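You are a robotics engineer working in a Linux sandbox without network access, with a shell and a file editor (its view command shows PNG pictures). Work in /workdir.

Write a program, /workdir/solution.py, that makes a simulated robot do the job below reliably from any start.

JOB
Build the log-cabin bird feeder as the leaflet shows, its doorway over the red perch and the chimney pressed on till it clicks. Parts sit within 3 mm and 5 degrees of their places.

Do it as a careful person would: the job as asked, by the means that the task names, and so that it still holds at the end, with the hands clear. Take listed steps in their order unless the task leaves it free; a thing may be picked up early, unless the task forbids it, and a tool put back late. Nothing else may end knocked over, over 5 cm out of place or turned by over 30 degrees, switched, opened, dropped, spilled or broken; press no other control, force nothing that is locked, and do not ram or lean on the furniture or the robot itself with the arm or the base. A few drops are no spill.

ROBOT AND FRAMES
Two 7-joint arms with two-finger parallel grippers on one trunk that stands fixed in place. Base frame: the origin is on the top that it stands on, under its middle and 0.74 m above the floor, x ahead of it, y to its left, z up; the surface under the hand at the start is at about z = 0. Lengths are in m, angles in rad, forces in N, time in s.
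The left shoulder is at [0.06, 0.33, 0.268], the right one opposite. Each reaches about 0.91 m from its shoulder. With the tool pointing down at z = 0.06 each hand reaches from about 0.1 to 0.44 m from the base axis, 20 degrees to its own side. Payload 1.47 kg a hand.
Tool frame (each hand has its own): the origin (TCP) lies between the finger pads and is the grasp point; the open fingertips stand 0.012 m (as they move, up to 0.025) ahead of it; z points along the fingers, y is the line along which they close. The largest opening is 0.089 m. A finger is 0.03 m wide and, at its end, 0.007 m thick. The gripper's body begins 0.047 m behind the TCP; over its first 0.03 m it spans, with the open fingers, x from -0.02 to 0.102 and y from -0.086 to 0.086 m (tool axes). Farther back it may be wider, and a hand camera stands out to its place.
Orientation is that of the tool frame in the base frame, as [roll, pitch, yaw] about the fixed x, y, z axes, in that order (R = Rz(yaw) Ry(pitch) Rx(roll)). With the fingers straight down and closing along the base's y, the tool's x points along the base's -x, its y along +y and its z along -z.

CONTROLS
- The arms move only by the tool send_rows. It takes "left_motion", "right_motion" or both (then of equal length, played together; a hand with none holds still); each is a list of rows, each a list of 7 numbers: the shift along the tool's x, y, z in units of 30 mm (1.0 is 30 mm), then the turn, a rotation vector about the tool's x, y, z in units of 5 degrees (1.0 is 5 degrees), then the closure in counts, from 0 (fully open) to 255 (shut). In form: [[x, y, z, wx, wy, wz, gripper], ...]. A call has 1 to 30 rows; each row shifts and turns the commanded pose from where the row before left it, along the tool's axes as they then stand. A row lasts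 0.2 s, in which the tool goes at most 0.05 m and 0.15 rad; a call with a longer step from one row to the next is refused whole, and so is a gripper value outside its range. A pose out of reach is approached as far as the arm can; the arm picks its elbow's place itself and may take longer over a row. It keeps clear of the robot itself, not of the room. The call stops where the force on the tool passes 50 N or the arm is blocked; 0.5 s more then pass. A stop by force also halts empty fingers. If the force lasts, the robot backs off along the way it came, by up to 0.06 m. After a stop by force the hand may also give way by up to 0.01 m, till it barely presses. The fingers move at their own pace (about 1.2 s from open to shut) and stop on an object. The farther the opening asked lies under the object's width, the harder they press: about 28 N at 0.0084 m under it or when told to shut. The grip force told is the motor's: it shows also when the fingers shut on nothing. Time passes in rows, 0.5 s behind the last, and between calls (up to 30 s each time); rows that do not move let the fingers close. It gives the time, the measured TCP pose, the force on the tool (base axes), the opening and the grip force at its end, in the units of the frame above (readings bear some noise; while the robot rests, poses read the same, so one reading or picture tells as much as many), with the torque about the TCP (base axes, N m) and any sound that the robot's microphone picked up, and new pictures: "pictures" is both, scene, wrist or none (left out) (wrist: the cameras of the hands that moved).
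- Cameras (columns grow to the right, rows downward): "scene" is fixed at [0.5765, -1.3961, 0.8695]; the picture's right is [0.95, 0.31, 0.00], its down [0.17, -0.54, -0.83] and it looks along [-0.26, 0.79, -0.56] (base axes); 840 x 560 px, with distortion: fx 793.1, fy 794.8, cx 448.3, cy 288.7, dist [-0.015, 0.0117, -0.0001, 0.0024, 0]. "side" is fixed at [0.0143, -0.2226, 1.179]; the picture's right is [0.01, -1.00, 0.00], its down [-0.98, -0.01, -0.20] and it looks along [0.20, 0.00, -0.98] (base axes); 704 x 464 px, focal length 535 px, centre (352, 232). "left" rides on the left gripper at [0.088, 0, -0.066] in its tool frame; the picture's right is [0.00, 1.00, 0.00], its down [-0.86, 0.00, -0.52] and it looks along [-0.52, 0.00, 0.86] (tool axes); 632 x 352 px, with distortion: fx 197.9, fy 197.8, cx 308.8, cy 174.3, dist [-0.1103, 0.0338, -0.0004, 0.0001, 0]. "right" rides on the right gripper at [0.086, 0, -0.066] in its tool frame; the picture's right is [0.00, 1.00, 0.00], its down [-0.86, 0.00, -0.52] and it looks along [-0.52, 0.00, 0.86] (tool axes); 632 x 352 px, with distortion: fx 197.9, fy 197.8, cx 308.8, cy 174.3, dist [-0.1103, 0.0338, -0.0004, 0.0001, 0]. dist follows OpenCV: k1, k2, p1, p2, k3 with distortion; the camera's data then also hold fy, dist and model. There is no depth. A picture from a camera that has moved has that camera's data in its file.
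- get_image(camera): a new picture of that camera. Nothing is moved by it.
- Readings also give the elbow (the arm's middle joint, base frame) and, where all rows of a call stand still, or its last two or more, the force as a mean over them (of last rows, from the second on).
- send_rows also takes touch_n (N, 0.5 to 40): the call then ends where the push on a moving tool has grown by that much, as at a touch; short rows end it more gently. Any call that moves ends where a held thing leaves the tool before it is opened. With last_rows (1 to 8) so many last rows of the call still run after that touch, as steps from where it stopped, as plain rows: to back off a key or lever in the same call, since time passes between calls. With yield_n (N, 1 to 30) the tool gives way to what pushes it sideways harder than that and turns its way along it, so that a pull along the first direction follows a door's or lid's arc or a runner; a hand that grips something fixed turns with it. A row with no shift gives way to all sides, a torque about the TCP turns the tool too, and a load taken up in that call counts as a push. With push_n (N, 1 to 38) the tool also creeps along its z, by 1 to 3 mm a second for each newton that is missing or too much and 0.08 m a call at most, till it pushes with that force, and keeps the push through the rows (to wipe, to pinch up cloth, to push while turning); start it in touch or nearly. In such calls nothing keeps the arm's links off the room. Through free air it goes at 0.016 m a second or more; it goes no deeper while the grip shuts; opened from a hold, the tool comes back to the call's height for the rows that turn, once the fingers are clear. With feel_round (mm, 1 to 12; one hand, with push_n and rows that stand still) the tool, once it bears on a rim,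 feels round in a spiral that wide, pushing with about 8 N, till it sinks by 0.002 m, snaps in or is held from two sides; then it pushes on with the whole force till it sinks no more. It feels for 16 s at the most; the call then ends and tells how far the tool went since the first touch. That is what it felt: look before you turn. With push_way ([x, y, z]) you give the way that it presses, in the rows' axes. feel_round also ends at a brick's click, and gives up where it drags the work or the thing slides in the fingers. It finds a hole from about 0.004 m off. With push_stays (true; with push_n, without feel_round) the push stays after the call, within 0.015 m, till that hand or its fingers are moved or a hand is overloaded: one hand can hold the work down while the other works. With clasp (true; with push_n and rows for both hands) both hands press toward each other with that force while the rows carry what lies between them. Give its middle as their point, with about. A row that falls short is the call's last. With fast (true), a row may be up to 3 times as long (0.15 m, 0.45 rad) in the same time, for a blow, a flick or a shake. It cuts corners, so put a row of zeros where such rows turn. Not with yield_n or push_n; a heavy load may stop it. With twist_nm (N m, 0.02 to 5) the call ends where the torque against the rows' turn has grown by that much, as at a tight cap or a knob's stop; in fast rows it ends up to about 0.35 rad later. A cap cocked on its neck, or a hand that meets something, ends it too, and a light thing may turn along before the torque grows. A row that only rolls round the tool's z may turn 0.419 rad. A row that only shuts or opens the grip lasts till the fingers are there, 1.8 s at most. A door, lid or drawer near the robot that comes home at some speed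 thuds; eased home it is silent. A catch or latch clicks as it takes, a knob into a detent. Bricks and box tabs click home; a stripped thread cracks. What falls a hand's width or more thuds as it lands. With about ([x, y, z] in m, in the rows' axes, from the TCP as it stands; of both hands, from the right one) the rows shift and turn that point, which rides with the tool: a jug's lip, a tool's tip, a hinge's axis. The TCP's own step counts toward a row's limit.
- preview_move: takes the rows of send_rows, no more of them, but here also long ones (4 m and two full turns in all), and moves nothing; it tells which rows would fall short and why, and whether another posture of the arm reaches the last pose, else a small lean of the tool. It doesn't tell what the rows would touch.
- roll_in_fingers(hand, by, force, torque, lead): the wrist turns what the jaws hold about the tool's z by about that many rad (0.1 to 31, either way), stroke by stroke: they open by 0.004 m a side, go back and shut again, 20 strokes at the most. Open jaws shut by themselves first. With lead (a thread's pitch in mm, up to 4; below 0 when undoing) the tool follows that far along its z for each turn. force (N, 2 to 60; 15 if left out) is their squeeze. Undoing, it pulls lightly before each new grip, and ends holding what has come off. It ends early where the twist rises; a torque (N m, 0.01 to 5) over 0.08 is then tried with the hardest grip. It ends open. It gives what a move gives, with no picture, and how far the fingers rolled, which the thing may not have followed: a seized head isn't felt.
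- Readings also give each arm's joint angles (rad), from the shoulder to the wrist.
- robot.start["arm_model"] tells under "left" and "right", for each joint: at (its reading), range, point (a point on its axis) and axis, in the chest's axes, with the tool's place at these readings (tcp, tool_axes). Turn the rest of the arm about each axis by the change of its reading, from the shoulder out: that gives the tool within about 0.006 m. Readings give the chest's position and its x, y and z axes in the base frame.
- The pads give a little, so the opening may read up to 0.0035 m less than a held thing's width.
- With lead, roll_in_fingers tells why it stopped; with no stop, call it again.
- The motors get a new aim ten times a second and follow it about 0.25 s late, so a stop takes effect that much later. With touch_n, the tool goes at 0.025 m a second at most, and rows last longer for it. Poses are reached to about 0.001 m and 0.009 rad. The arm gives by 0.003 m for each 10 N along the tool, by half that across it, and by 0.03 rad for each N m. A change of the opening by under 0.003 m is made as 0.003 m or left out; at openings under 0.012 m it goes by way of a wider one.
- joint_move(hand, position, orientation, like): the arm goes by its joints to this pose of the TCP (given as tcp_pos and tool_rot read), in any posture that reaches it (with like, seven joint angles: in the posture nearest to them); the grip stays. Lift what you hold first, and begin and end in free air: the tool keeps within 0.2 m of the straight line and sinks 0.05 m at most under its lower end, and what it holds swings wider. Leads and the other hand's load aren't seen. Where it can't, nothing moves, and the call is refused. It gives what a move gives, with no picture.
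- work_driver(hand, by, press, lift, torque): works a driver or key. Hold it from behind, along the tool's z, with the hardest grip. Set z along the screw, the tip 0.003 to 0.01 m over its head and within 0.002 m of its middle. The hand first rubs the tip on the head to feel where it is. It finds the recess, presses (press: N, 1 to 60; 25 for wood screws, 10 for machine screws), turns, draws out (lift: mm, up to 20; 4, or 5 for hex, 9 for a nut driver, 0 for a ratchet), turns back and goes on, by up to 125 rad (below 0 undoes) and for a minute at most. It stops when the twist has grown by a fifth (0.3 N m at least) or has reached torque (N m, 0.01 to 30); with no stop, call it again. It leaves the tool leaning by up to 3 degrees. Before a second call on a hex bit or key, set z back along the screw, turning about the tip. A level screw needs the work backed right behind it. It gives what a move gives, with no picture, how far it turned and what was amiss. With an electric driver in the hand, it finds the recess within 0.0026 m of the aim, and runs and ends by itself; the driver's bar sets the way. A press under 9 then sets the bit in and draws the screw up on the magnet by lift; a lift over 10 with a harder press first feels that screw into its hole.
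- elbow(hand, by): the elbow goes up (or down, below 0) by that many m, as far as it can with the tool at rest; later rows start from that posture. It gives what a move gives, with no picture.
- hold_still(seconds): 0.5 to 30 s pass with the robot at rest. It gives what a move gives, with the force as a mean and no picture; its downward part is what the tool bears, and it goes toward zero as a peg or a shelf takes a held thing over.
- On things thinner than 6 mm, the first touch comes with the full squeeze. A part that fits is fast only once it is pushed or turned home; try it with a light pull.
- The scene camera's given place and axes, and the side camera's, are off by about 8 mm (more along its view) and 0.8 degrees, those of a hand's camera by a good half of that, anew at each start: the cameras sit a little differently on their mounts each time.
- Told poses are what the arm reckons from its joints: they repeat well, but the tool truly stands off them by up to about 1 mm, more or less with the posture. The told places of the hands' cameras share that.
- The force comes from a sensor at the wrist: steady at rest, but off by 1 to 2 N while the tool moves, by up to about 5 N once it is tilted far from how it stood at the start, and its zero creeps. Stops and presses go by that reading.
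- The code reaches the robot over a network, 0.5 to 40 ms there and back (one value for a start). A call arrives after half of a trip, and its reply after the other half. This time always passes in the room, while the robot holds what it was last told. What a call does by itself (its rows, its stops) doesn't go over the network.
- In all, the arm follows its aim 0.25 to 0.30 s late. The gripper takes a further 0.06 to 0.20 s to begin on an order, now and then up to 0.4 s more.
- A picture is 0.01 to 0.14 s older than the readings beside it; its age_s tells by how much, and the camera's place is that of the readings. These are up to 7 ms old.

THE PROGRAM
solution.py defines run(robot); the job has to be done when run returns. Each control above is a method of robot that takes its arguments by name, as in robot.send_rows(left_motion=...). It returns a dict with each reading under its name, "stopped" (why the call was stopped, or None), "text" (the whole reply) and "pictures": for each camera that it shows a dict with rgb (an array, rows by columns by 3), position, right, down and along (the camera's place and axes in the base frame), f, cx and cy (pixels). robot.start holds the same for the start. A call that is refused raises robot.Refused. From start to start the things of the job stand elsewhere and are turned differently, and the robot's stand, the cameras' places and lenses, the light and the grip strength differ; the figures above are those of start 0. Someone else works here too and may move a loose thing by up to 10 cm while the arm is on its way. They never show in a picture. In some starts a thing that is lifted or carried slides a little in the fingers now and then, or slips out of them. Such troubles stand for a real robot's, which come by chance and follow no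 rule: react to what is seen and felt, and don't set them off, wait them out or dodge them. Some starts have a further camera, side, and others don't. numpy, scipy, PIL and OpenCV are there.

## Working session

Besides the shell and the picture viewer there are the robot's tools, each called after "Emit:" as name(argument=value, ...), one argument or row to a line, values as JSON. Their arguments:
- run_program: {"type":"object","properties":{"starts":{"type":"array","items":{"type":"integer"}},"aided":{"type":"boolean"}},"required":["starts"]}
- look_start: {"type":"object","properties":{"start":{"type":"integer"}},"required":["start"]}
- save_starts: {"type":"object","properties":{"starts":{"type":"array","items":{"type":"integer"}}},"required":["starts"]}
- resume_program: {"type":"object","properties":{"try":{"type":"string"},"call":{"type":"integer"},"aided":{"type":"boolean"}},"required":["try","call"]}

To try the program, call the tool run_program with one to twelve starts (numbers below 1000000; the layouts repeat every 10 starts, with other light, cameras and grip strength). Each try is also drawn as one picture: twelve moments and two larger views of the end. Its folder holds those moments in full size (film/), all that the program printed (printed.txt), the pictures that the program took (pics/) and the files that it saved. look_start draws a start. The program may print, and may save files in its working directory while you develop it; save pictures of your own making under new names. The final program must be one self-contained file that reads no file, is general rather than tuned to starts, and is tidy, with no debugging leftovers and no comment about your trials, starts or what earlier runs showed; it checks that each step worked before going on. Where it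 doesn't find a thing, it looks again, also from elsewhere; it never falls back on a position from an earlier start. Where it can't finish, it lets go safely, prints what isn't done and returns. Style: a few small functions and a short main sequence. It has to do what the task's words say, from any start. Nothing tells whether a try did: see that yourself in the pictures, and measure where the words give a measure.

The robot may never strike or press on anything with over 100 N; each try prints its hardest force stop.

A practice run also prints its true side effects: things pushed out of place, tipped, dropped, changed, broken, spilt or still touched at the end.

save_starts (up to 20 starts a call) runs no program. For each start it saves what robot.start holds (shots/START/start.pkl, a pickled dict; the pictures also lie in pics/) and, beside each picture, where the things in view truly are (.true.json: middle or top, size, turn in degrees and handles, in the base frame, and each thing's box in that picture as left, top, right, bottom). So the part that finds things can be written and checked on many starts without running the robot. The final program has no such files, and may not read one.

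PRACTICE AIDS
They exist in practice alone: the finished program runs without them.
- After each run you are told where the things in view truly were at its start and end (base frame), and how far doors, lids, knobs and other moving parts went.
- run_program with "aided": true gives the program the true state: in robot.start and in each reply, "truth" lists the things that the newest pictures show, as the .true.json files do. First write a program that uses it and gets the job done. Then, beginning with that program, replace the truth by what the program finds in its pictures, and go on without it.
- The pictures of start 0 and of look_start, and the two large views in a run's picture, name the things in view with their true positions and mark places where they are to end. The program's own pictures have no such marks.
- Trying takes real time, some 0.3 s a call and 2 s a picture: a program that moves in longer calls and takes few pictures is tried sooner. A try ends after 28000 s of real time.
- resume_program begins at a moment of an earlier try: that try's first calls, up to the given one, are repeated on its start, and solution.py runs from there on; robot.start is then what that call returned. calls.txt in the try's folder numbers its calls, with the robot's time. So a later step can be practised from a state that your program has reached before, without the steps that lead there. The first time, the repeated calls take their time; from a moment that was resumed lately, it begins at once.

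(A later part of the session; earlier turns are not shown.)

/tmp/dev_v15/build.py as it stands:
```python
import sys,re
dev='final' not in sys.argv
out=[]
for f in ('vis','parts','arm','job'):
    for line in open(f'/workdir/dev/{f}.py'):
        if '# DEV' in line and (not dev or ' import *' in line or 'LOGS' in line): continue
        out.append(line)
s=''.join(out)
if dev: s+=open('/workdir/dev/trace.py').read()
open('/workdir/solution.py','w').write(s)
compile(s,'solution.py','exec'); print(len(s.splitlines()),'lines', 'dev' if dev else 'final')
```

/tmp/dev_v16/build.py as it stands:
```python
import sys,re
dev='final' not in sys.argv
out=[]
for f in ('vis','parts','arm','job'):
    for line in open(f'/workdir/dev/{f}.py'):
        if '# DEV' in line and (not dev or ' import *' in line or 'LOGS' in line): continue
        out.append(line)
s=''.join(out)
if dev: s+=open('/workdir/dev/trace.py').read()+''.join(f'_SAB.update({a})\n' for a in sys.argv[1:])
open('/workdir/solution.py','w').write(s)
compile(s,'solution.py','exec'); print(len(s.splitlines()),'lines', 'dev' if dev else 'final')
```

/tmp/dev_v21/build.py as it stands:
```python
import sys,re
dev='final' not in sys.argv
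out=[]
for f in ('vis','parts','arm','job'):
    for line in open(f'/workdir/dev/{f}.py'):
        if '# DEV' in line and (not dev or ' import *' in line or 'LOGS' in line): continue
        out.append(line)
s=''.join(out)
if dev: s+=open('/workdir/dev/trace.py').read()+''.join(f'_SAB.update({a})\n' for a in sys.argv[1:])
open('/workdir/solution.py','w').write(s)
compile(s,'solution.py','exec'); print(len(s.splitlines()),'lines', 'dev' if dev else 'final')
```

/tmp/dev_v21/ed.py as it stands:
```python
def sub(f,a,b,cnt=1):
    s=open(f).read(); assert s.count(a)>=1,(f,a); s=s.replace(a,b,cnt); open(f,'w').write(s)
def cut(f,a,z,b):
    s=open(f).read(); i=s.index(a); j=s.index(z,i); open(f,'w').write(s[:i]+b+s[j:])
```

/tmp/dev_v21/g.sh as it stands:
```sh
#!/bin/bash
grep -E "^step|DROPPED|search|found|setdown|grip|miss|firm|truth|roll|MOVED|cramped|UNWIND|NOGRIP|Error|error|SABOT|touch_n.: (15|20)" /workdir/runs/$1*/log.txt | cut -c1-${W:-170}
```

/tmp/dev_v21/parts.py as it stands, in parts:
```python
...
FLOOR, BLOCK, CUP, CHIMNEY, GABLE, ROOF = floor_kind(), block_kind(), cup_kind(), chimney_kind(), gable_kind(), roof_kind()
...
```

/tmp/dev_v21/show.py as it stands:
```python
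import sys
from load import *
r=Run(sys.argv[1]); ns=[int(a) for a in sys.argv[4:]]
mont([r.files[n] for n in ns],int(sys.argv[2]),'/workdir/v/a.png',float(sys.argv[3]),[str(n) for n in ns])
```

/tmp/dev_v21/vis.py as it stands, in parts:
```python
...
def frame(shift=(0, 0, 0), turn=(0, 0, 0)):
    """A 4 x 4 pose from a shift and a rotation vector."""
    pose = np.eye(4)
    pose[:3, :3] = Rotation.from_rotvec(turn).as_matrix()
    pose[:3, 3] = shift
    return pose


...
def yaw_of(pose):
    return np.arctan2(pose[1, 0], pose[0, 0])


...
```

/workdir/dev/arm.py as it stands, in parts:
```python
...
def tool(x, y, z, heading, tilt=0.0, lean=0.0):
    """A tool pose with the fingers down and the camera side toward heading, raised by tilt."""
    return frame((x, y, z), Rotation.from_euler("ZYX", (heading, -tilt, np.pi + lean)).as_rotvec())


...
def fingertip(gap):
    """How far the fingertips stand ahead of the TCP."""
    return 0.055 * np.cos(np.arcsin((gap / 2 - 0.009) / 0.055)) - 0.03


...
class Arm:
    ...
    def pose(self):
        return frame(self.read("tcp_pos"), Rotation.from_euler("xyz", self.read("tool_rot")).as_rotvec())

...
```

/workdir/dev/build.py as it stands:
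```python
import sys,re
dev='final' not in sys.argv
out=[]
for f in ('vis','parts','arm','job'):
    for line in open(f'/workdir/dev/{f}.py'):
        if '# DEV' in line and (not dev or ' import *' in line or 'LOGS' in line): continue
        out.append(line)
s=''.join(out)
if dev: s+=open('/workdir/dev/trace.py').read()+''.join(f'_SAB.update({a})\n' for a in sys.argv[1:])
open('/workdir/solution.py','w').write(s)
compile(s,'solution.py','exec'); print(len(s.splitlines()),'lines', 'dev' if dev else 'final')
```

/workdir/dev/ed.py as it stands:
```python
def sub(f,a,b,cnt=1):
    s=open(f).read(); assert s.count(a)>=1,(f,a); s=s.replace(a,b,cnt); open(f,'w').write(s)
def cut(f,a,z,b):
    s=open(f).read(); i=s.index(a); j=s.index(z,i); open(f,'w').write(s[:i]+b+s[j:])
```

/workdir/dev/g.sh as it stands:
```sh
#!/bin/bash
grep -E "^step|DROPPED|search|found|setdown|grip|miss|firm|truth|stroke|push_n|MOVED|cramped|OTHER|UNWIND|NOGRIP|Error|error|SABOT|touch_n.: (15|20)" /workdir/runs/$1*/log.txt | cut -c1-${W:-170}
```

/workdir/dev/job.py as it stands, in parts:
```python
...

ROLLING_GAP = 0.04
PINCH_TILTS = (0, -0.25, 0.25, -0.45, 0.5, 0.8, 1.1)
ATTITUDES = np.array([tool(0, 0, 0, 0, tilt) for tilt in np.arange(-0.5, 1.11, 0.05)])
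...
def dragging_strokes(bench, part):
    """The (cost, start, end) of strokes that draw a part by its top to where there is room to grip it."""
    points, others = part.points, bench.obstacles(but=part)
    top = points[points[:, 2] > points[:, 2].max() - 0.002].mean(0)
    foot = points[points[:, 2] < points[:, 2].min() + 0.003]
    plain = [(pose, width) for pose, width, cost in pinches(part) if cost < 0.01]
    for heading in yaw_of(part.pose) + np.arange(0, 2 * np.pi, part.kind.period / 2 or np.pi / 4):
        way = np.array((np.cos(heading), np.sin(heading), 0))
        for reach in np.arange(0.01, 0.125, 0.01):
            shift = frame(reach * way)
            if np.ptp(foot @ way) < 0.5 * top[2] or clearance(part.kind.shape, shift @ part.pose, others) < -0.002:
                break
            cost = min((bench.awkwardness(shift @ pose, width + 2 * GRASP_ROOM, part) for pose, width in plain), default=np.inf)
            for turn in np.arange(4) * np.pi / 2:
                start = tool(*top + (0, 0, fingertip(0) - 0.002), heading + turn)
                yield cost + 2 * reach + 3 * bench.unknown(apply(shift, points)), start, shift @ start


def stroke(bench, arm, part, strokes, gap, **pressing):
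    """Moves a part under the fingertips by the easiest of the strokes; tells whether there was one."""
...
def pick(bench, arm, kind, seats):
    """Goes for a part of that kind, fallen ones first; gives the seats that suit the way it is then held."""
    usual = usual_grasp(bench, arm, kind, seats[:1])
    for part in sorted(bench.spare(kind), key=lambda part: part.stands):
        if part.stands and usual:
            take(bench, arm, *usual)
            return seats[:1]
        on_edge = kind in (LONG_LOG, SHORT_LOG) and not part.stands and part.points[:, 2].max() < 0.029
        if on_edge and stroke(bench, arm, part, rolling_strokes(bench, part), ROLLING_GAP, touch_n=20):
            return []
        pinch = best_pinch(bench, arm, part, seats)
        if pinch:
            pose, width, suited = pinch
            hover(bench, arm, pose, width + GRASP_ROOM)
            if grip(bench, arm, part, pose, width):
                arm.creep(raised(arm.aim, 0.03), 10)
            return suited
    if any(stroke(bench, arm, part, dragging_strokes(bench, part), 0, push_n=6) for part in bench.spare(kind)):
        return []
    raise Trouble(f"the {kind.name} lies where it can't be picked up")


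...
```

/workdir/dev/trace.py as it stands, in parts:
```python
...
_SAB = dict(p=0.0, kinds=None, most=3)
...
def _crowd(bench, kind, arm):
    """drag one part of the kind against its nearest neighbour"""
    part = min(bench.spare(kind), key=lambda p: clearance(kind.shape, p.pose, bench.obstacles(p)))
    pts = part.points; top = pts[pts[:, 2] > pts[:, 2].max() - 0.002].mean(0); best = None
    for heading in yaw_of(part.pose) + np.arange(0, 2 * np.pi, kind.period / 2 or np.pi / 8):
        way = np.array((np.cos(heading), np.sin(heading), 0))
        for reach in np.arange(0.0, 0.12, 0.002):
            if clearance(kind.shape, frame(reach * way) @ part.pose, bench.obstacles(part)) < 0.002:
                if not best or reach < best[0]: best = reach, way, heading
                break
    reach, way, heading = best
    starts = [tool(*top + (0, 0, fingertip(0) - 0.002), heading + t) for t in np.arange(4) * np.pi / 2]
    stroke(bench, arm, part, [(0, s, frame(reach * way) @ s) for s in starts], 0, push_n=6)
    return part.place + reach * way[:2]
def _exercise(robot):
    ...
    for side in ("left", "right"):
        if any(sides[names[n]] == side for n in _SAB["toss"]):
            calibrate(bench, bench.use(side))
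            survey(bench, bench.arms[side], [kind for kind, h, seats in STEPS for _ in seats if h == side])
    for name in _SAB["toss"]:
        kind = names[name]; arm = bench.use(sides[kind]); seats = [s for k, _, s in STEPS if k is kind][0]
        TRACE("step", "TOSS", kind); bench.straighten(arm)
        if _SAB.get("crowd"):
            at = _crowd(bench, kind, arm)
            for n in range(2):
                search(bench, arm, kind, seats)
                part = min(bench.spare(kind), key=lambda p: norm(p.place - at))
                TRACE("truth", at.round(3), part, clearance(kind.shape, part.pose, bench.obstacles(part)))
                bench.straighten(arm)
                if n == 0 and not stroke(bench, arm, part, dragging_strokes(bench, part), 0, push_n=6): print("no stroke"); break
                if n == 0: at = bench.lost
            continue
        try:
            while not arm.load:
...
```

```bash
cd /workdir/dev; python3 - <<'E'
from ed import *
sub('trace.py','''            at = _crowd(bench, kind, arm)
''','''            at = _crowd(bench, kind, arm)
            if bench.lost is None: print("no crowd", name); continue
''')
sub('trace.py','''        way = np.array((np.cos(heading), np.sin(heading), 0))
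        for reach in np.arange(0.0, 0.12''','''        way = np.array((np.cos(heading), np.sin(heading), 0))
        if kind is GABLE and abs(way @ part.pose[:3, 1]) > 0.5 and _SAB["crowd"] == 1: continue
        for reach in np.arange(0.0, 0.12''')
sub('trace.py','''    reach, way, heading = best
''','''    reach, way, heading = best or (0.03, part.pose[:3, 0], yaw_of(part.pose))
''')
E
python3 show.py 024 2 1.0 26 27 28 29; cd ..; python3 dev/build.py "crowd=1,toss=['gable','seed cup','chimney']"
```

```text
1583 lines dev
```

View /workdir/v/a.png

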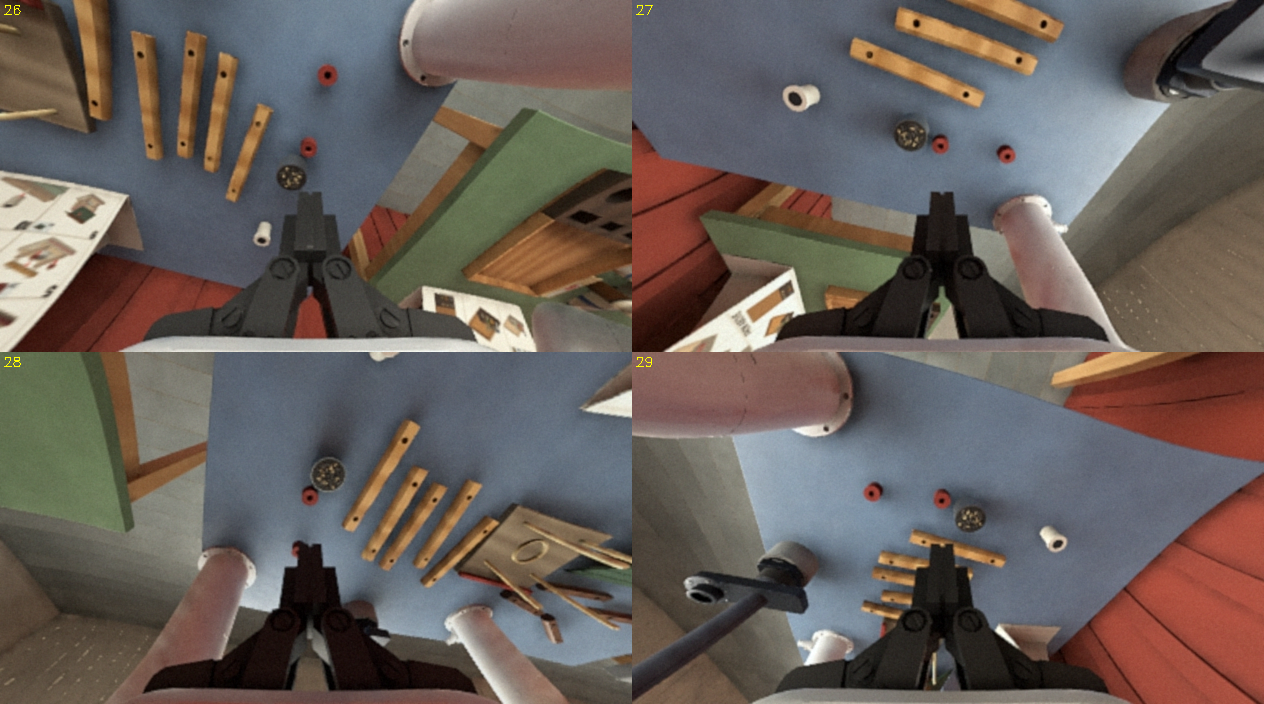

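Emit:
run_program(
  starts=[8],
)

```text
start 8: the program ran to its end; ended at 387 s after 146 calls; force stops 0; side effects: none; picture: runs/025_start8/film.png
truly, at the start (base frame, m): long log middle [0.308, -0.097, 0.01], turned -2.0 degrees; long log middle [0.292, -0.047, 0.01], turned 3.0 degrees; long log middle [0.268, 0.015, 0.01], turned -1.0 degrees; long log middle [0.28, 0.063, 0.01], turned -1.0 degrees; long log middle [0.333, 0.12, 0.01], turned -6.0 degrees; short log middle [0.162, -0.416, 0.01], turned -103.0 degrees; short log middle [0.238, -0.479, 0.01], turned -84.0 degrees; short log middle [0.096, -0.603, 0.01], turned -122.0 degrees; short log middle [0.2, -0.677, 0.01], turned -84.0 degrees; door block middle [0.164, 0.2, 0.01], turned -110.0 degrees; feeder gable middle [0.418, -0.656, 0.035], turned -95.0 degrees; door block middle [0.263, 0.211, 0.01], turned -82.0 degrees; feeder gable middle [0.41, -0.719, 0.035], turned -79.0 degrees; seed cup middle [0.325, 0.202, 0.02], turned -92.0 degrees; feeder roof middle [0.376, -0.516, 0.047], turned -88.0 degrees; feeder chimney middle [0.493, 0.19, 0.02], turned 171.0 degrees
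truly, at the end (base frame, m): long log middle [0.308, -0.097, 0.01], turned -2.0 degrees; long log middle [0.292, -0.047, 0.01], turned 3.0 degrees; long log middle [0.268, 0.015, 0.01], turned -1.0 degrees; long log middle [0.28, 0.063, 0.01], turned -1.0 degrees; long log middle [0.333, 0.12, 0.01], turned -6.0 degrees; short log middle [0.162, -0.416, 0.01], turned -103.0 degrees; short log middle [0.238, -0.479, 0.01], turned -84.0 degrees; short log middle [0.096, -0.603, 0.01], turned -122.0 degrees; short log middle [0.2, -0.677, 0.01], turned -84.0 degrees; door block middle [0.164, 0.2, 0.01], turned -110.0 degrees; feeder gable middle [0.387, -0.654, 0.035], turned -95.0 degrees; door block middle [0.263, 0.211, 0.01], turned -82.0 degrees; feeder gable middle [0.41, -0.719, 0.035], turned -79.0 degrees; seed cup middle [0.3, 0.193, 0.02], turned -92.0 degrees; feeder roof middle [0.376, -0.516, 0.047], turned -88.0 degrees; feeder chimney middle [0.477, 0.168, 0.015], turned 141.0 degrees
cpu 192 looks 39
```

```bash
cd /workdir; W=190 dev/g.sh 025 | grep -v "touch_n"
```

```text
step TOSS gable
 stroke gable(418,-656,0,175) [ 0.418 -0.656  0.092 -1.663  0.    -0.   ] [ 0.388 -0.653  0.092 -1.663  0.    -0.   ]
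  77.5 r n7 {'push_n': 6} p[0.3896, -0.6542, 0.0945, -1.662, 0.007, 0.0066] F[2.2, -0.1, 6.1] T[0.04, -0.06, 0.0] gap 0.0 22.7   off [1.1, -1.9, -2.9] [0.4, 0.4, -0.1]
 search gable [0.388, -0.653] views 4
 found gable [386.9, -653.7, 0.0] [0.0, 0.0, 174.7] 0.0000 [0.9827 577]
 truth [ 0.388 -0.653] gable(387,-654,0,175) 0.0144
 stroke gable(387,-654,0,175) [ 0.387 -0.654  0.092 -1.663  0.    -0.   ] [ 0.437 -0.658  0.092 -1.663  0.    -0.   ]
  132.2 r n10 {'push_n': 6} p[0.4355, -0.6584, 0.0739, -1.658, 0.003, -0.0036] F[0.5, -0.2, 0.1] T[0.02, 0.06, -0.01] gap 0.0 23.1   off [0.2, 1.1, 17.7] [-0.2, 0.2, -0.3]
 search gable [0.437, -0.658] views 4
 found gable [387.0, -653.6, 0.0] [0.0, 0.0, 174.6] 0.0000 [0.9349 522]
 truth [ 0.437 -0.658] gable(387,-654,0,175) 0.0137
step TOSS seed cup
 stroke seed cup(327,202,0,0) [ 0.327  0.202  0.062 -0.     0.    -0.   ] [ 0.303  0.202  0.062 -0.     0.    -0.   ]
  191.9 l n5 {'push_n': 6} p[0.305, 0.2018, 0.0644, -0.002, 0.003, -0.0004] F[1.1, -0.3, 4.7] T[-0.01, 0.09, -0.02] gap 0.0 21.7   off [2.1, 0.6, -2.1] [-0.0, 0.2, 0.1]
 search seed cup [0.303, 0.202] views 4
 found seed cup [303.8, 201.4, 0.0] [0.0, 0.0, 159.0] 0.0000 [0.7355 310]
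 truth [0.303 0.202] seed cup(304,201,0,159) 0.0035
 stroke seed cup(304,201,0,159) [ 0.304  0.201  0.062 -0.366  0.    -0.   ] [ 0.3    0.192  0.062 -0.366  0.    -0.   ]
  250.0 l n2 {'push_n': 6} p[0.3013, 0.1928, 0.0643, -0.364, 0.002, 0.0016] F[0.5, 2.8, 7.1] T[0.03, -0.02, 0.0] gap 0.0 22.3   off [0.8, -1.0, -2.0] [0.1, 0.1, -0.1]
 search seed cup [0.3, 0.192] views 4
 found seed cup [301.1, 193.2, 0.0] [0.0, 0.0, -10.4] 0.0000 [0.6764 309]
 truth [0.3   0.192] seed cup(301,193,0,-10) 0.0038
step TOSS chimney
 stroke chimney(494,191,0,0) [ 0.494  0.191  0.062 -0.785  0.    -0.   ] [ 0.437  0.134  0.062 -0.785  0.    -0.   ]
  310.9 l n16 {'push_n': 6} p[0.4375, 0.1338, 0.0505, -0.785, 0.0, 0.0004] F[-0.2, 0.0, 0.2] T[0.0, -0.03, 0.0] gap 0.0 22.5   off [0.2, 0.1, 11.8] [0.0, -0.0, -0.0]
 search chimney [0.437, 0.134] views 4
 found chimney [488.3, 181.2, 13.1] [80.2, -27.0, -34.1] 1.4485 [0.8635 315]
 truth [0.437 0.134] chimney(488,181,13,-40) 0.0304
 stroke chimney(488,181,13,-40) [ 0.466  0.154  0.056 -0.694  0.    -0.   ] [ 0.472  0.162  0.056 -0.694  0.    -0.   ]
  366.0 l n3 {'push_n': 6} p[0.4706, 0.1595, 0.0594, -0.698, 0.0, -0.0076] F[-3.6, -2.2, 8.1] T[-0.09, 0.07, 0.0] gap 0.0 23.0   off [0.4, 2.8, -3.1] [-0.4, -0.0, 0.2]
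 cramped [2.3680 -0.5290 -1.9690 2.2900 -0.7210 0.7730 0.2090]
  372.5 l n0 UNWIND [-0.049, -0.757, 0.344, 2.279, 0.232, 1.588, -1.361] p[0.3003, 0.2003, 0.3496, -1.571, -0.002, -0.0004] F[-0.5, 0.1, 0.4] T[-0.01, -0.08, 0.0] gap 0.0 22.8  
 search chimney [0.472, 0.162] views 4
 found chimney [490.5, 183.2, 12.3] [92.9, 10.9, -75.5] 1.4801 [0.8043 322]
 truth [0.472 0.162] chimney(491,183,12,-48) 0.0327
```

```bash
cd /workdir/dev; python3 - <<'E'
from ed import *
sub('job.py','ROLLING_GAP = 0.04\n','ROLLING_GAP, DRAGGING_GAP = 0.04, 0.014\n')
sub('job.py','''            for turn in np.arange(4) * np.pi / 2:
                start = tool(*top + (0, 0, fingertip(0) - 0.002), heading + turn)
''','''            for turn in (-np.pi / 2, np.pi / 2):
                start = tool(*top + (0, 0, fingertip(DRAGGING_GAP) - 0.002), turn + (yaw_of(part.pose) if part.kind.period else heading))
''')
sub('job.py','dragging_strokes(bench, part), 0, push_n=6)','dragging_strokes(bench, part), DRAGGING_GAP, push_n=5)')
sub('trace.py','''    starts = [tool(*top + (0, 0, fingertip(0) - 0.002), heading + t) for t in np.arange(4) * np.pi / 2]
    stroke(bench, arm, part, [(0, s, frame(reach * way) @ s) for s in starts], 0, push_n=6)''','''    starts = [tool(*top + (0, 0, fingertip(DRAGGING_GAP) - 0.002), t + (yaw_of(part.pose) if kind.period else heading)) for t in (-np.pi / 2, np.pi / 2)]
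    stroke(bench, arm, part, [(0, s, frame(reach * way) @ s) for s in starts], DRAGGING_GAP, push_n=5)''')
sub('trace.py','dragging_strokes(bench, part), 0, push_n=6)','dragging_strokes(bench, part), DRAGGING_GAP, push_n=5)')
E
cd ..; python3 dev/build.py "crowd=1,toss=['gable','short log','long log']"
```

```text
1583 lines dev
```

Emit:
run_program(
  starts=[9],
)

```text
start 9: the program ran to its end; ended at 365 s after 141 calls; force stops 0; side effects: none; picture: runs/026_start9/film.png
truly, at the start (base frame, m): long log middle [0.327, -0.104, 0.01], turned -3.0 degrees; long log middle [0.29, -0.043, 0.01], turned 3.0 degrees; long log middle [0.272, 0.016, 0.01], turned -1.0 degrees; long log middle [0.249, 0.067, 0.01], turned -1.0 degrees; long log middle [0.298, 0.115, 0.01], turned 1.0 degrees; short log middle [0.156, -0.488, 0.01], turned -62.0 degrees; short log middle [0.251, -0.472, 0.01], turned -105.0 degrees; short log middle [0.176, -0.678, 0.01], turned -66.0 degrees; short log middle [0.252, -0.654, 0.01], turned -92.0 degrees; door block middle [0.086, 0.093, 0.01], turned -114.0 degrees; feeder gable middle [0.367, -0.653, 0.035], turned -91.0 degrees; door block middle [0.237, 0.191, 0.01], turned -85.0 degrees; feeder gable middle [0.451, -0.708, 0.035], turned -80.0 degrees; seed cup middle [0.44, 0.09, 0.02], turned -83.0 degrees; feeder roof middle [0.391, -0.513, 0.047], turned -89.0 degrees; feeder chimney middle [0.501, 0.192, 0.02], turned 167.0 degrees
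truly, at the end (base frame, m): long log middle [0.327, -0.104, 0.01], turned -3.0 degrees; long log middle [0.29, -0.043, 0.01], turned 3.0 degrees; long log middle [0.272, 0.016, 0.01], turned -1.0 degrees; long log middle [0.249, 0.067, 0.01], turned -1.0 degrees; long log middle [0.3, 0.119, 0.01], turned 1.0 degrees; short log middle [0.156, -0.488, 0.01], turned -62.0 degrees; short log middle [0.253, -0.473, 0.01], turned -107.0 degrees; short log middle [0.176, -0.678, 0.01], turned -66.0 degrees; short log middle [0.252, -0.654, 0.01], turned -92.0 degrees; door block middle [0.086, 0.093, 0.01], turned -114.0 degrees; feeder gable middle [0.441, -0.658, 0.035], turned -92.0 degrees; door block middle [0.237, 0.191, 0.01], turned -85.0 degrees; feeder gable middle [0.451, -0.708, 0.035], turned -80.0 degrees; seed cup middle [0.44, 0.09, 0.02], turned -83.0 degrees; feeder roof middle [0.391, -0.513, 0.047], turned -89.0 degrees; feeder chimney middle [0.501, 0.192, 0.02], turned 167.0 degrees
cpu 157 looks 38
```

```bash
cd /workdir; W=190 dev/g.sh 026 | grep -v "touch_n\|search"; python3 dev/build.py "p=1,kinds=['gable'],most=1,lean=1,rows=(2,3)"
```

```text
step TOSS gable
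 stroke gable(367,-654,0,-2) [ 0.367 -0.654  0.092 -1.598  0.    -0.   ] [ 0.341 -0.653  0.092 -1.598  0.    -0.   ]
  75.5 r n6 {'push_n': 5} p[0.3425, -0.6543, 0.0914, -1.6, 0.002, 0.0056] F[2.5, -0.5, 5.0] T[0.09, -0.09, 0.01] gap 0.0145 1.2   off [1.0, -1.9, 0.9] [0.3, 0.1, 0.1]
 found gable [345.6, -653.5, 0.0] [0.0, 0.0, 178.0] 0.0000 [0.9900 399]
 truth [ 0.341 -0.653] gable(346,-653,0,178) 0.0072
 stroke gable(346,-653,0,178) [ 0.346 -0.653  0.092 -1.605  0.    -0.   ] [ 0.446 -0.657  0.092 -1.605  0.    -0.   ]
  123.4 r n20 {'push_n': 5} p[0.4444, -0.6582, 0.0912, -1.604, 0.0, -0.0016] F[-3.0, -0.4, 5.5] T[0.04, 0.05, 0.0] gap 0.0145 1.0   off [1.3, 1.1, 1.1] [-0.1, 0.0, -0.1]
 found gable [442.0, -657.4, 0.0] [0.0, 0.0, -1.8] 0.0000 [0.9447 597]
 truth [ 0.446 -0.657] gable(442,-657,0,-2) 0.0148
step TOSS short log
 stroke short log(254,-472,0,75) [ 0.254 -0.472  0.043 -0.261 -0.     0.   ] [ 0.267 -0.475  0.043 -0.261 -0.     0.   ]
  176.1 r n3 {'push_n': 5} p[0.2668, -0.4749, 0.0454, -0.26, -0.005, -0.0016] F[-3.3, 0.9, 8.3] T[0.07, -0.02, -0.02] gap 0.0139 0.0   off [-0.8, -0.2, -2.5] [-0.1, -0.3, -0.1]
 found short log [260.4, -475.3, 0.0] [-0.0, -0.0, -108.4] 0.0000 [0.8600 657]
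 truth [ 0.267 -0.475] short log(260,-475,0,-108) 0.0028
 stroke short log(260,-475,0,-108) [ 0.26  -0.475  0.043 -0.32   0.    -0.   ] [ 0.251 -0.472  0.043 -0.32   0.    -0.   ]
  233.7 r n3 {'push_n': 5} p[0.2534, -0.4726, 0.0453, -0.325, 0.007, -0.0016] F[1.2, -0.9, 4.0] T[0.0, -0.11, 0.01] gap 0.0139 0.1   off [2.5, -0.4, -2.4] [-0.1, 0.4, 0.3]
 found short log [252.7, -472.9, 0.0] [0.0, 0.0, 73.1] 0.0000 [0.8788 660]
 truth [ 0.251 -0.472] short log(253,-473,0,73) 0.0106
step TOSS long log
 stroke long log(298,114,0,-0) [ 0.298  0.114  0.043 -1.574  0.    -0.   ] [ 0.298  0.092  0.043 -1.574  0.    -0.   ]
  297.4 l n5 {'push_n': 5} p[0.2985, 0.093, 0.0448, -1.574, 0.0, 0.0056] F[-0.5, 2.3, 5.4] T[0.01, 0.11, -0.04] gap 0.0136 0.2   off [-1.0, -0.5, -1.9] [0.3, 0.0, 0.0]
 found long log [297.9, 96.4, 0.0] [0.0, 0.0, -0.4] 0.0000 [0.7820 665]
 truth [0.298 0.092] long log(298,96,0,-0) 0.0039
 stroke long log(298,96,0,-0) [ 0.298  0.096  0.043 -1.577  0.    -0.   ] [ 0.298  0.126  0.043 -1.577  0.    -0.   ]
  348.1 l n7 {'push_n': 5} p[0.2983, 0.1256, 0.0446, -1.574, 0.005, 0.0016] F[0.5, -0.6, 3.3] T[-0.05, -0.03, 0.0] gap 0.0136 0.2   off [0.7, -0.3, -1.7] [0.1, 0.3, -0.2]
 found long log [299.2, 119.6, 0.0] [0.0, 0.0, 0.7] 0.0000 [0.7800 700]
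 truth [0.298 0.126] long log(299,120,0,1) 0.0194
1583 lines dev
```

Emit:
run_program(
  starts=[9,4],
)

```text
start 9: the program ran to its end; ended at 838 s after 482 calls; force stops 0; side effects: none; picture: runs/027_start9/film.png
truly, at the start (base frame, m): long log middle [0.327, -0.104, 0.01], turned -3.0 degrees; long log middle [0.29, -0.043, 0.01], turned 3.0 degrees; long log middle [0.272, 0.016, 0.01], turned -1.0 degrees; long log middle [0.249, 0.067, 0.01], turned -1.0 degrees; long log middle [0.298, 0.115, 0.01], turned 1.0 degrees; short log middle [0.156, -0.488, 0.01], turned -62.0 degrees; short log middle [0.251, -0.472, 0.01], turned -105.0 degrees; short log middle [0.176, -0.678, 0.01], turned -66.0 degrees; short log middle [0.252, -0.654, 0.01], turned -92.0 degrees; door block middle [0.086, 0.093, 0.01], turned -114.0 degrees; feeder gable middle [0.367, -0.653, 0.035], turned -91.0 degrees; door block middle [0.237, 0.191, 0.01], turned -85.0 degrees; feeder gable middle [0.451, -0.708, 0.035], turned -80.0 degrees; seed cup middle [0.44, 0.09, 0.02], turned -83.0 degrees; feeder roof middle [0.391, -0.513, 0.047], turned -89.0 degrees; feeder chimney middle [0.501, 0.192, 0.02], turned 167.0 degrees
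truly, at the end (base frame, m): long log middle [0.261, -0.26, 0.026], turned -89.0 degrees; long log middle [0.361, -0.259, 0.026], turned -89.0 degrees; long log middle [0.36, -0.259, 0.066], turned -89.0 degrees; long log middle [0.261, -0.26, 0.106], turned -89.0 degrees; long log middle [0.361, -0.258, 0.106], turned -89.0 degrees; short log middle [0.312, -0.329, 0.086], turned 1.0 degrees; short log middle [0.309, -0.189, 0.046], turned 1.0 degrees; short log middle [0.309, -0.189, 0.086], turned 1.0 degrees; short log middle [0.311, -0.329, 0.046], turned 1.0 degrees; door block middle [0.262, -0.33, 0.066], turned -158.0 degrees; feeder gable middle [0.312, -0.329, 0.151], turned -89.0 degrees; door block middle [0.259, -0.19, 0.066], turned -90.0 degrees; feeder gable middle [0.31, -0.189, 0.151], turned -90.0 degrees; seed cup middle [0.31, -0.259, 0.036], turned -104.0 degrees; feeder roof middle [0.311, -0.26, 0.172], turned -89.0 degrees; feeder chimney middle [0.311, -0.26, 0.226], turned 167.0 degrees
cpu 157 looks 101

start 4: the program ran to its end; ended at 661 s after 398 calls; force stops 0; side effects: none; picture: runs/027_start4/film.png
truly, at the start (base frame, m): long log middle [0.266, -0.114, 0.01], turned 2.0 degrees; long log middle [0.258, -0.047, 0.01], turned -1.0 degrees; long log middle [0.282, 0.005, 0.01], turned 0.0 degrees; long log middle [0.269, 0.054, 0.01], turned 2.0 degrees; long log middle [0.213, 0.109, 0.01], turned -6.0 degrees; short log middle [0.159, -0.477, 0.01], turned -64.0 degrees; short log middle [0.239, -0.488, 0.01], turned -89.0 degrees; short log middle [0.108, -0.665, 0.01], turned -59.0 degrees; short log middle [0.228, -0.673, 0.01], turned -93.0 degrees; door block middle [0.161, 0.186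, 0.01], turned -129.0 degrees; feeder gable middle [0.445, -0.644, 0.035], turned -96.0 degrees; door block middle [0.295, 0.174, 0.01], turned -78.0 degrees; feeder gable middle [0.467, -0.725, 0.035], turned -114.0 degrees; seed cup middle [0.447, 0.109, 0.02], turned -117.0 degrees; feeder roof middle [0.394, -0.5, 0.047], turned -93.0 degrees; feeder chimney middle [0.353, 0.229, 0.02], turned -152.0 degrees
truly, at the end (base frame, m): long log middle [0.257, -0.26, 0.026], turned -90.0 degrees; long log middle [0.356, -0.259, 0.026], turned -90.0 degrees; long log middle [0.357, -0.26, 0.066], turned -90.0 degrees; long log middle [0.357, -0.26, 0.106], turned -90.0 degrees; long log middle [0.257, -0.261, 0.106], turned -90.0 degrees; short log middle [0.307, -0.33, 0.086], turned 0.0 degrees; short log middle [0.306, -0.19, 0.046], turned 0.0 degrees; short log middle [0.306, -0.331, 0.046], turned 0.0 degrees; short log middle [0.306, -0.19, 0.086], turned 0.0 degrees; door block middle [0.255, -0.19, 0.066], turned -136.0 degrees; feeder gable middle [0.307, -0.33, 0.151], turned -89.0 degrees; door block middle [0.257, -0.331, 0.066], turned -89.0 degrees; feeder gable middle [0.306, -0.19, 0.151], turned -90.0 degrees; seed cup middle [0.306, -0.261, 0.036], turned -95.0 degrees; feeder roof middle [0.307, -0.261, 0.172], turned -90.0 degrees; feeder chimney middle [0.307, -0.261, 0.226], turned -152.0 degrees
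cpu 109 looks 90
```

```bash
cd /workdir; for s in 9 4; do W=190 dev/g.sh 027_start$s | sed -n '/step gable/,$p'; echo; done
```

```text
step gable [0.0, 70.0, 116.0] [0.0, 0.0, 0.0]
 grip gable(452,-708,0,10) [ 0.452 -0.708  0.066  0.171  0.    -0.   ] 0.0200
  570.3 r n8 SABOTAGE p[0.4539, -0.7216, 0.1691, 0.173, 0.003, 0.4526] F[-0.5, 1.2, -0.5] T[-0.12, -0.06, -0.04] gap 0.05 0.0  
 DROPPED 
 search gable [0.454, -0.722] views 4
 found gable [474.5, -656.0, 6.3] [-46.0, -22.1, 47.6] 0.8624 [0.9259 553]
step gable [0.0, 70.0, 116.0] [0.0, 0.0, 0.0]
 grip gable(365,-644,0,6) [ 0.351 -0.646  0.065  0.104  0.8   -0.   ] 0.0196
 setdown gable [349.7, -727.5, 0.1] [0.0, -0.1, -39.1] [ 0.34  -0.72   0.065 -0.681  0.8   -0.   ]
 cramped [-2.9580 -0.4560 1.8710 1.7370 0.4520 1.2900 -1.0490]
  671.9 r n0 UNWIND [-0.384, -0.536, -0.764, 2.021, -0.365, 1.531, 0.511] p[0.1197, -0.7002, 0.3503, -1.57, -0.002, -0.0036] F[-0.6, 0.4, 0.4] T[-0.07, -0.08, 0.01] gap 0.0281 0.0  
 search gable [0.35, -0.728] views 4
 found gable [476.6, -658.7, 0.0] [0.0, 0.0, 50.8] 0.0000 [0.9752 403]
 found gable [349.4, -728.2, 0.0] [0.0, 0.0, 140.7] 0.0000 [0.9426 610]
step gable [0.0, 70.0, 116.0] [0.0, 0.0, 0.0]
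 grip gable(477,-658,0,51) [ 0.477 -0.658  0.066  0.886  0.    -0.   ] 0.0200
step gable [0.0, -70.0, 116.0] [0.0, 0.0, 0.0]
 grip gable(350,-729,0,141) [ 0.35  -0.729  0.066 -0.686  0.    -0.   ] 0.0200
step roof [0.0, 0.0, 126.0] [0.0, 0.0, 90.0]
 grip roof(392,-514,0,91) [ 0.392 -0.514  0.089 -1.557  0.    -0.   ] 0.0320
step chimney [0.0, 0.0, 205.6] [0.0, 0.0, 0.0]
 grip chimney(502,193,0,0) [ 0.502  0.193  0.038 -0.393  0.    -0.   ] 0.0330
  833.2 l n10 {'push_n': 12} p[0.3109, -0.2596, 0.2699, -0.403, 0.002, -0.0016] F[-0.7, 3.1, 11.5] T[0.06, -0.04, -0.01] gap 0.0 21.7  ['heard: snap']

step gable [0.0, 70.0, 116.0] [0.0, 0.0, 0.0]
 grip gable(446,-645,0,174) [ 0.446 -0.645  0.066 -0.111  0.    -0.   ] 0.0200
  488.2 r n8 SABOTAGE p[0.4434, -0.6583, 0.1699, -0.106, -0.001, 0.4536] F[-0.1, -0.8, 0.2] T[0.09, -0.02, 0.01] gap 0.0501 0.0  
 DROPPED 
 search gable [0.443, -0.658] views 4
 found gable [404.8, -641.9, 0.0] [0.0, 0.0, 8.6] 0.0000 [0.8980 608]
step gable [0.0, 70.0, 116.0] [0.0, 0.0, 0.0]
 grip gable(467,-725,0,156) [ 0.467 -0.725  0.066 -0.418  0.    -0.   ] 0.0200
step gable [0.0, -70.0, 116.0] [0.0, 0.0, 0.0]
 grip gable(405,-642,0,9) [ 0.405 -0.642  0.066  0.148  0.    -0.   ] 0.0200
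step roof [0.0, 0.0, 126.0] [0.0, 0.0, 90.0]
 grip roof(394,-500,0,87) [ 0.394 -0.5    0.089 -1.626  0.    -0.   ] 0.0320
step chimney [0.0, 0.0, 205.6] [0.0, 0.0, 0.0]
 grip chimney(354,229,0,0) [ 0.354  0.229  0.038 -0.393  0.    -0.   ] 0.0330
  653.3 l n10 {'push_n': 12} p[0.3068, -0.2611, 0.2703, -0.403, 0.003, -0.0056] F[-1.7, 1.5, 11.2] T[0.04, 0.06, 0.01] gap 0.0 22.0  
  655.9 l n10 {'push_n': 22} p[0.3064, -0.2611, 0.2693, -0.405, 0.004, -0.0106] F[-3.3, 2.9, 22.2] T[0.11, 0.2, 0.01] gap 0.0 22.4  ['heard: snap']
```

```bash
cd /workdir; grep -E "^step|^mount| floor |nudge|firm|seated" runs/027_start9/log.txt | cut -c1-120
```

```text
mount left [6.7, 3.0, -0.8] [-0.0, 0.5, 0.6] floor [305.0, -259.4, 0.0] [0.0, 0.0, -0.1] [0.7919 2758]
mount right [0.7, -3.7, 7.3] [0.0, -0.1, 0.2] floor [304.8, -260.2, 0.0] [0.0, 0.0, -0.2] [0.8085 2778]
step seed cup [0.0, 0.0, 16.0] [0.0, 0.0, 0.0]
 floor [0.0, 0.8, 0.0] [0.0, 0.0, 0.2] [0.8709 0]
 seated [-0.4, 0.2, -0.1] [0.0, -0.0, -0.0]
 floor [0.1, 0.3, 0.0] [0.0, 0.0, 0.0] [0.8190 0]
step long log [-50.0, 0.0, 16.0] [0.0, 0.0, 90.0]
 floor [0.4, -0.6, 0.0] [0.0, 0.0, -0.1] [0.8326 0]
 seated [-0.1, -0.5, -0.0] [0.2, 0.1, 0.0]
 floor [0.2, -0.4, 0.0] [0.0, 0.0, -0.0] [0.7296 0]
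step long log [50.0, 0.0, 16.0] [0.0, 0.0, 90.0]
 floor [-0.2, 0.1, 0.0] [0.0, 0.0, -0.0] [0.8075 0]
 seated [0.6, 0.3, 0.0] [-0.1, -0.1, 0.2]
 floor [-0.0, -0.1, 0.0] [0.0, 0.0, -0.1] [0.7883 0]
step short log [0.0, 70.0, 36.0] [0.0, 0.0, 0.0]
 floor [0.6, -0.6, 0.0] [0.0, 0.0, -0.5] [0.8032 0]
 nudge [-1.20000000e-03  1.46957616e-19] 0.0924
 seated [1.5, 0.3, -0.6] [0.0, 0.1, -0.1]
 floor [-0.1, 0.2, 0.0] [0.0, 0.0, 0.0] [0.7239 0]
step short log [0.0, -70.0, 36.0] [0.0, 0.0, 0.0]
 floor [0.0, -0.8, 0.0] [0.0, 0.0, -0.2] [0.7131 0]
 seated [0.4, -0.1, -0.5] [0.4, 0.1, 0.2]
 floor [-0.2, 0.5, 0.0] [0.0, 0.0, 0.3] [0.7292 0]
step door block [-50.0, -70.0, 56.0] [0.0, 0.0, 0.0]
 floor [0.0, 0.4, 0.0] [0.0, 0.0, 0.1] [0.8054 0]
 seated [0.9, -0.4, 0.1] [-0.4, 0.2, -0.3]
 floor [-0.0, -0.3, 0.0] [0.0, 0.0, 0.1] [0.8012 0]
step door block [-50.0, 70.0, 56.0] [0.0, 0.0, 0.0]
 floor [0.1, 1.2, 0.0] [0.0, 0.0, 0.2] [0.7965 0]
 seated [-0.6, -0.2, 0.1] [-0.1, 0.1, -0.1]
 floor [0.0, -0.0, 0.0] [0.0, 0.0, 0.0] [0.7892 0]
step long log [50.0, 0.0, 56.0] [0.0, 0.0, 90.0]
 floor [-0.1, -0.4, 0.0] [0.0, 0.0, -0.1] [0.8133 0]
 seated [0.2, 0.1, -1.9] [-0.1, 0.1, -0.2]
 floor [-0.2, -0.4, 0.0] [0.0, 0.0, -0.2] [0.7565 0]
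step short log [0.0, 70.0, 76.0] [0.0, 0.0, 0.0]
 floor [0.7, -0.6, 0.0] [0.0, 0.0, -0.6] [0.7746 0]
 nudge [-1.20000000e-03  1.46957616e-19] 0.0547
 nudge [0.0012 0.    ] 0.0530
 nudge [-0.0006      0.00103923] 0.0547
 nudge [ 0.0006     -0.00103923] 0.0546
 nudge [-0.0006     -0.00103923] 0.0545
 nudge [0.0006     0.00103923] 0.0531
 nudge [-2.20000000e-03  2.69422296e-19] 0.0545
 seated [1.5, -0.1, -0.9] [0.1, 0.0, -0.1]
 floor [0.1, 0.3, 0.0] [0.0, 0.0, 0.3] [0.7655 0]
step short log [0.0, -70.0, 76.0] [0.0, 0.0, 0.0]
 floor [0.2, -0.6, 0.0] [0.0, 0.0, 0.1] [0.7776 0]
 seated [-0.2, 0.2, -0.1] [0.1, -0.1, -0.0]
 floor [0.3, 0.1, 0.0] [0.0, 0.0, 0.1] [0.7305 0]
step long log [-50.0, 0.0, 96.0] [0.0, 0.0, 90.0]
 floor [0.3, 1.3, 0.0] [0.0, 0.0, 0.2] [0.7677 0]
 seated [0.2, 0.2, -0.8] [-0.2, 0.1, 0.0]
 floor [0.1, -0.3, 0.0] [0.0, 0.0, -0.2] [0.7366 0]
step long log [50.0, 0.0, 96.0] [0.0, 0.0, 90.0]
 floor [1.5, -0.5, 0.0] [0.0, 0.0, -0.1] [0.6878 0]
 firm 0.0199
 floor [2.6, -0.2, 0.0] [0.0, 0.0, 0.7] [0.7173 0]
 firm 0.0147
 floor [1.4, 1.4, 0.0] [0.0, 0.0, 0.6] [0.7935 0]
 firm 0.0056
 floor [-2.2, 2.2, 0.0] [0.0, 0.0, 0.6] [0.6863 0]
step long log [50.0, 0.0, 96.0] [0.0, 0.0, 90.0]
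 floor [1.0, -1.3, 0.0] [0.0, 0.0, -0.5] [0.7844 0]
 seated [0.4, 0.6, 0.2] [-0.2, 0.1, 0.4]
 floor [-0.4, -0.1, 0.0] [0.0, 0.0, 0.0] [0.7573 0]
step gable [0.0, 70.0, 116.0] [0.0, 0.0, 0.0]
step gable [0.0, 70.0, 116.0] [0.0, 0.0, 0.0]
step gable [0.0, 70.0, 116.0] [0.0, 0.0, 0.0]
 floor [0.8, 0.0, 0.0] [0.0, 0.0, -0.3] [0.7608 0]
 nudge [-1.20000000e-03  1.46957616e-19] 0.0133
 seated [-0.7, -0.4, 0.3] [0.1, -0.0, -0.1]
 floor [0.2, 0.4, 0.0] [0.0, 0.0, -0.3] [0.7514 0]
step gable [0.0, -70.0, 116.0] [0.0, 0.0, 0.0]
 floor [0.1, -0.7, 0.0] [0.0, 0.0, 0.2] [0.6987 0]
 seated [0.3, -0.1, -0.2] [-0.1, 0.1, 0.1]
 floor [-0.7, -0.2, 0.0] [0.0, 0.0, -0.1] [0.7769 0]
step roof [0.0, 0.0, 126.0] [0.0, 0.0, 90.0]
 seated [0.3, -0.1, 0.1] [-0.2, 0.1, -0.1]
 floor [-0.4, -0.1, 0.0] [0.0, 0.0, 0.1] [0.9531 0]
step chimney [0.0, 0.0, 205.6] [0.0, 0.0, 0.0]
 floor [-0.6, 0.9, 0.0] [0.0, 0.0, 0.2] [0.8771 0]
 seated [0.5, -0.6, 1.5] [-0.2, -0.0, 0.3]
 floor [-0.1, -0.4, 0.0] [0.0, 0.0, -0.0] [0.8972 0]
```

```bash
cd /workdir; cat shots/0/pics/*scene*.true.json 2>/dev/null | head -c 1800; ls shots/0 shots/0/pics
```

```text
{"time_s": 0.0, "things": [{"name": "long log", "centre": [0.25, -0.108, 0.01], "size": [0.19, 0.024, 0.02], "yaw": 5.0, "tilt": 0, "foot_top_z": [0.0, 0.02], "box": [455, 255, 551, 279]}, {"name": "long log", "centre": [0.273, -0.049, 0.01], "size": [0.19, 0.024, 0.02], "yaw": -2.0, "tilt": 0, "foot_top_z": [0.0, 0.02], "box": [475, 239, 568, 269]}, {"name": "long log", "centre": [0.251, 0.007, 0.01], "size": [0.19, 0.024, 0.02], "yaw": -2.0, "tilt": 0, "foot_top_z": [0.0, 0.02], "box": [474, 225, 563, 253]}, {"name": "long log", "centre": [0.273, 0.059, 0.01], "size": [0.19, 0.024, 0.02], "yaw": 6.0, "tilt": 0, "foot_top_z": [0.0, 0.02], "box": [489, 218, 578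, 239]}, {"name": "long log", "centre": [0.27, 0.124, 0.01], "size": [0.19, 0.024, 0.02], "yaw": 2.0, "tilt": 0, "foot_top_z": [0.0, 0.02], "box": [496, 203, 583, 226]}, {"name": "short log", "centre": [0.166, -0.48, 0.01], "size": [0.15, 0.024, 0.02], "yaw": -108.0, "tilt": 0, "foot_top_z": [0.0, 0.02], "box": [358, 344, 428, 405]}, {"name": "short log", "centre": [0.244, -0.483, 0.01], "size": [0.15, 0.024, 0.02], "yaw": -83.0, "tilt": 0, "foot_top_z": [0.0, 0.02], "box": [420, 351, 454, 421]}, {"name": "short log", "centre": [0.159, -0.65, 0.01], "size": [0.15, 0.024, 0.02], "yaw": -101.0, "tilt": 0, "foot_top_z": [0.0, 0.02], "box": [310, 405, 382, 482]}, {"name": "short log", "centre": [0.234, -0.679, 0.01], "size": [0.15, 0.024, 0.02], "yaw": -92.0, "tilt": 0, "foot_top_z": [0.0, 0.02], "box": [355, 428, 414, 513]}, {"name": "door block", "centre": [0.199, 0.208, 0.01], "size": [0.028, 0.028, 0.02], "yaw": -84.0, "tilt": 0, "foot_top_z": [0.0, 0.02], "box": [512, 186, 524, 199]}, {"name": "feeder gable", "centre": [0.383, -0.661, 0.035], "size": [0.02, 0.15, 0.07], "yaw": -90.0, "tilt": 0, "foot_top_z": [0.0shots/0:
pics
start.pkl

shots/0/pics:
000_left.json
000_left.png
000_left.true.json
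000_right.json
000_right.png
000_right.true.json
000_scene.json
000_scene.png
000_scene.true.json
000_side.json
000_side.png
000_side.true.json
```

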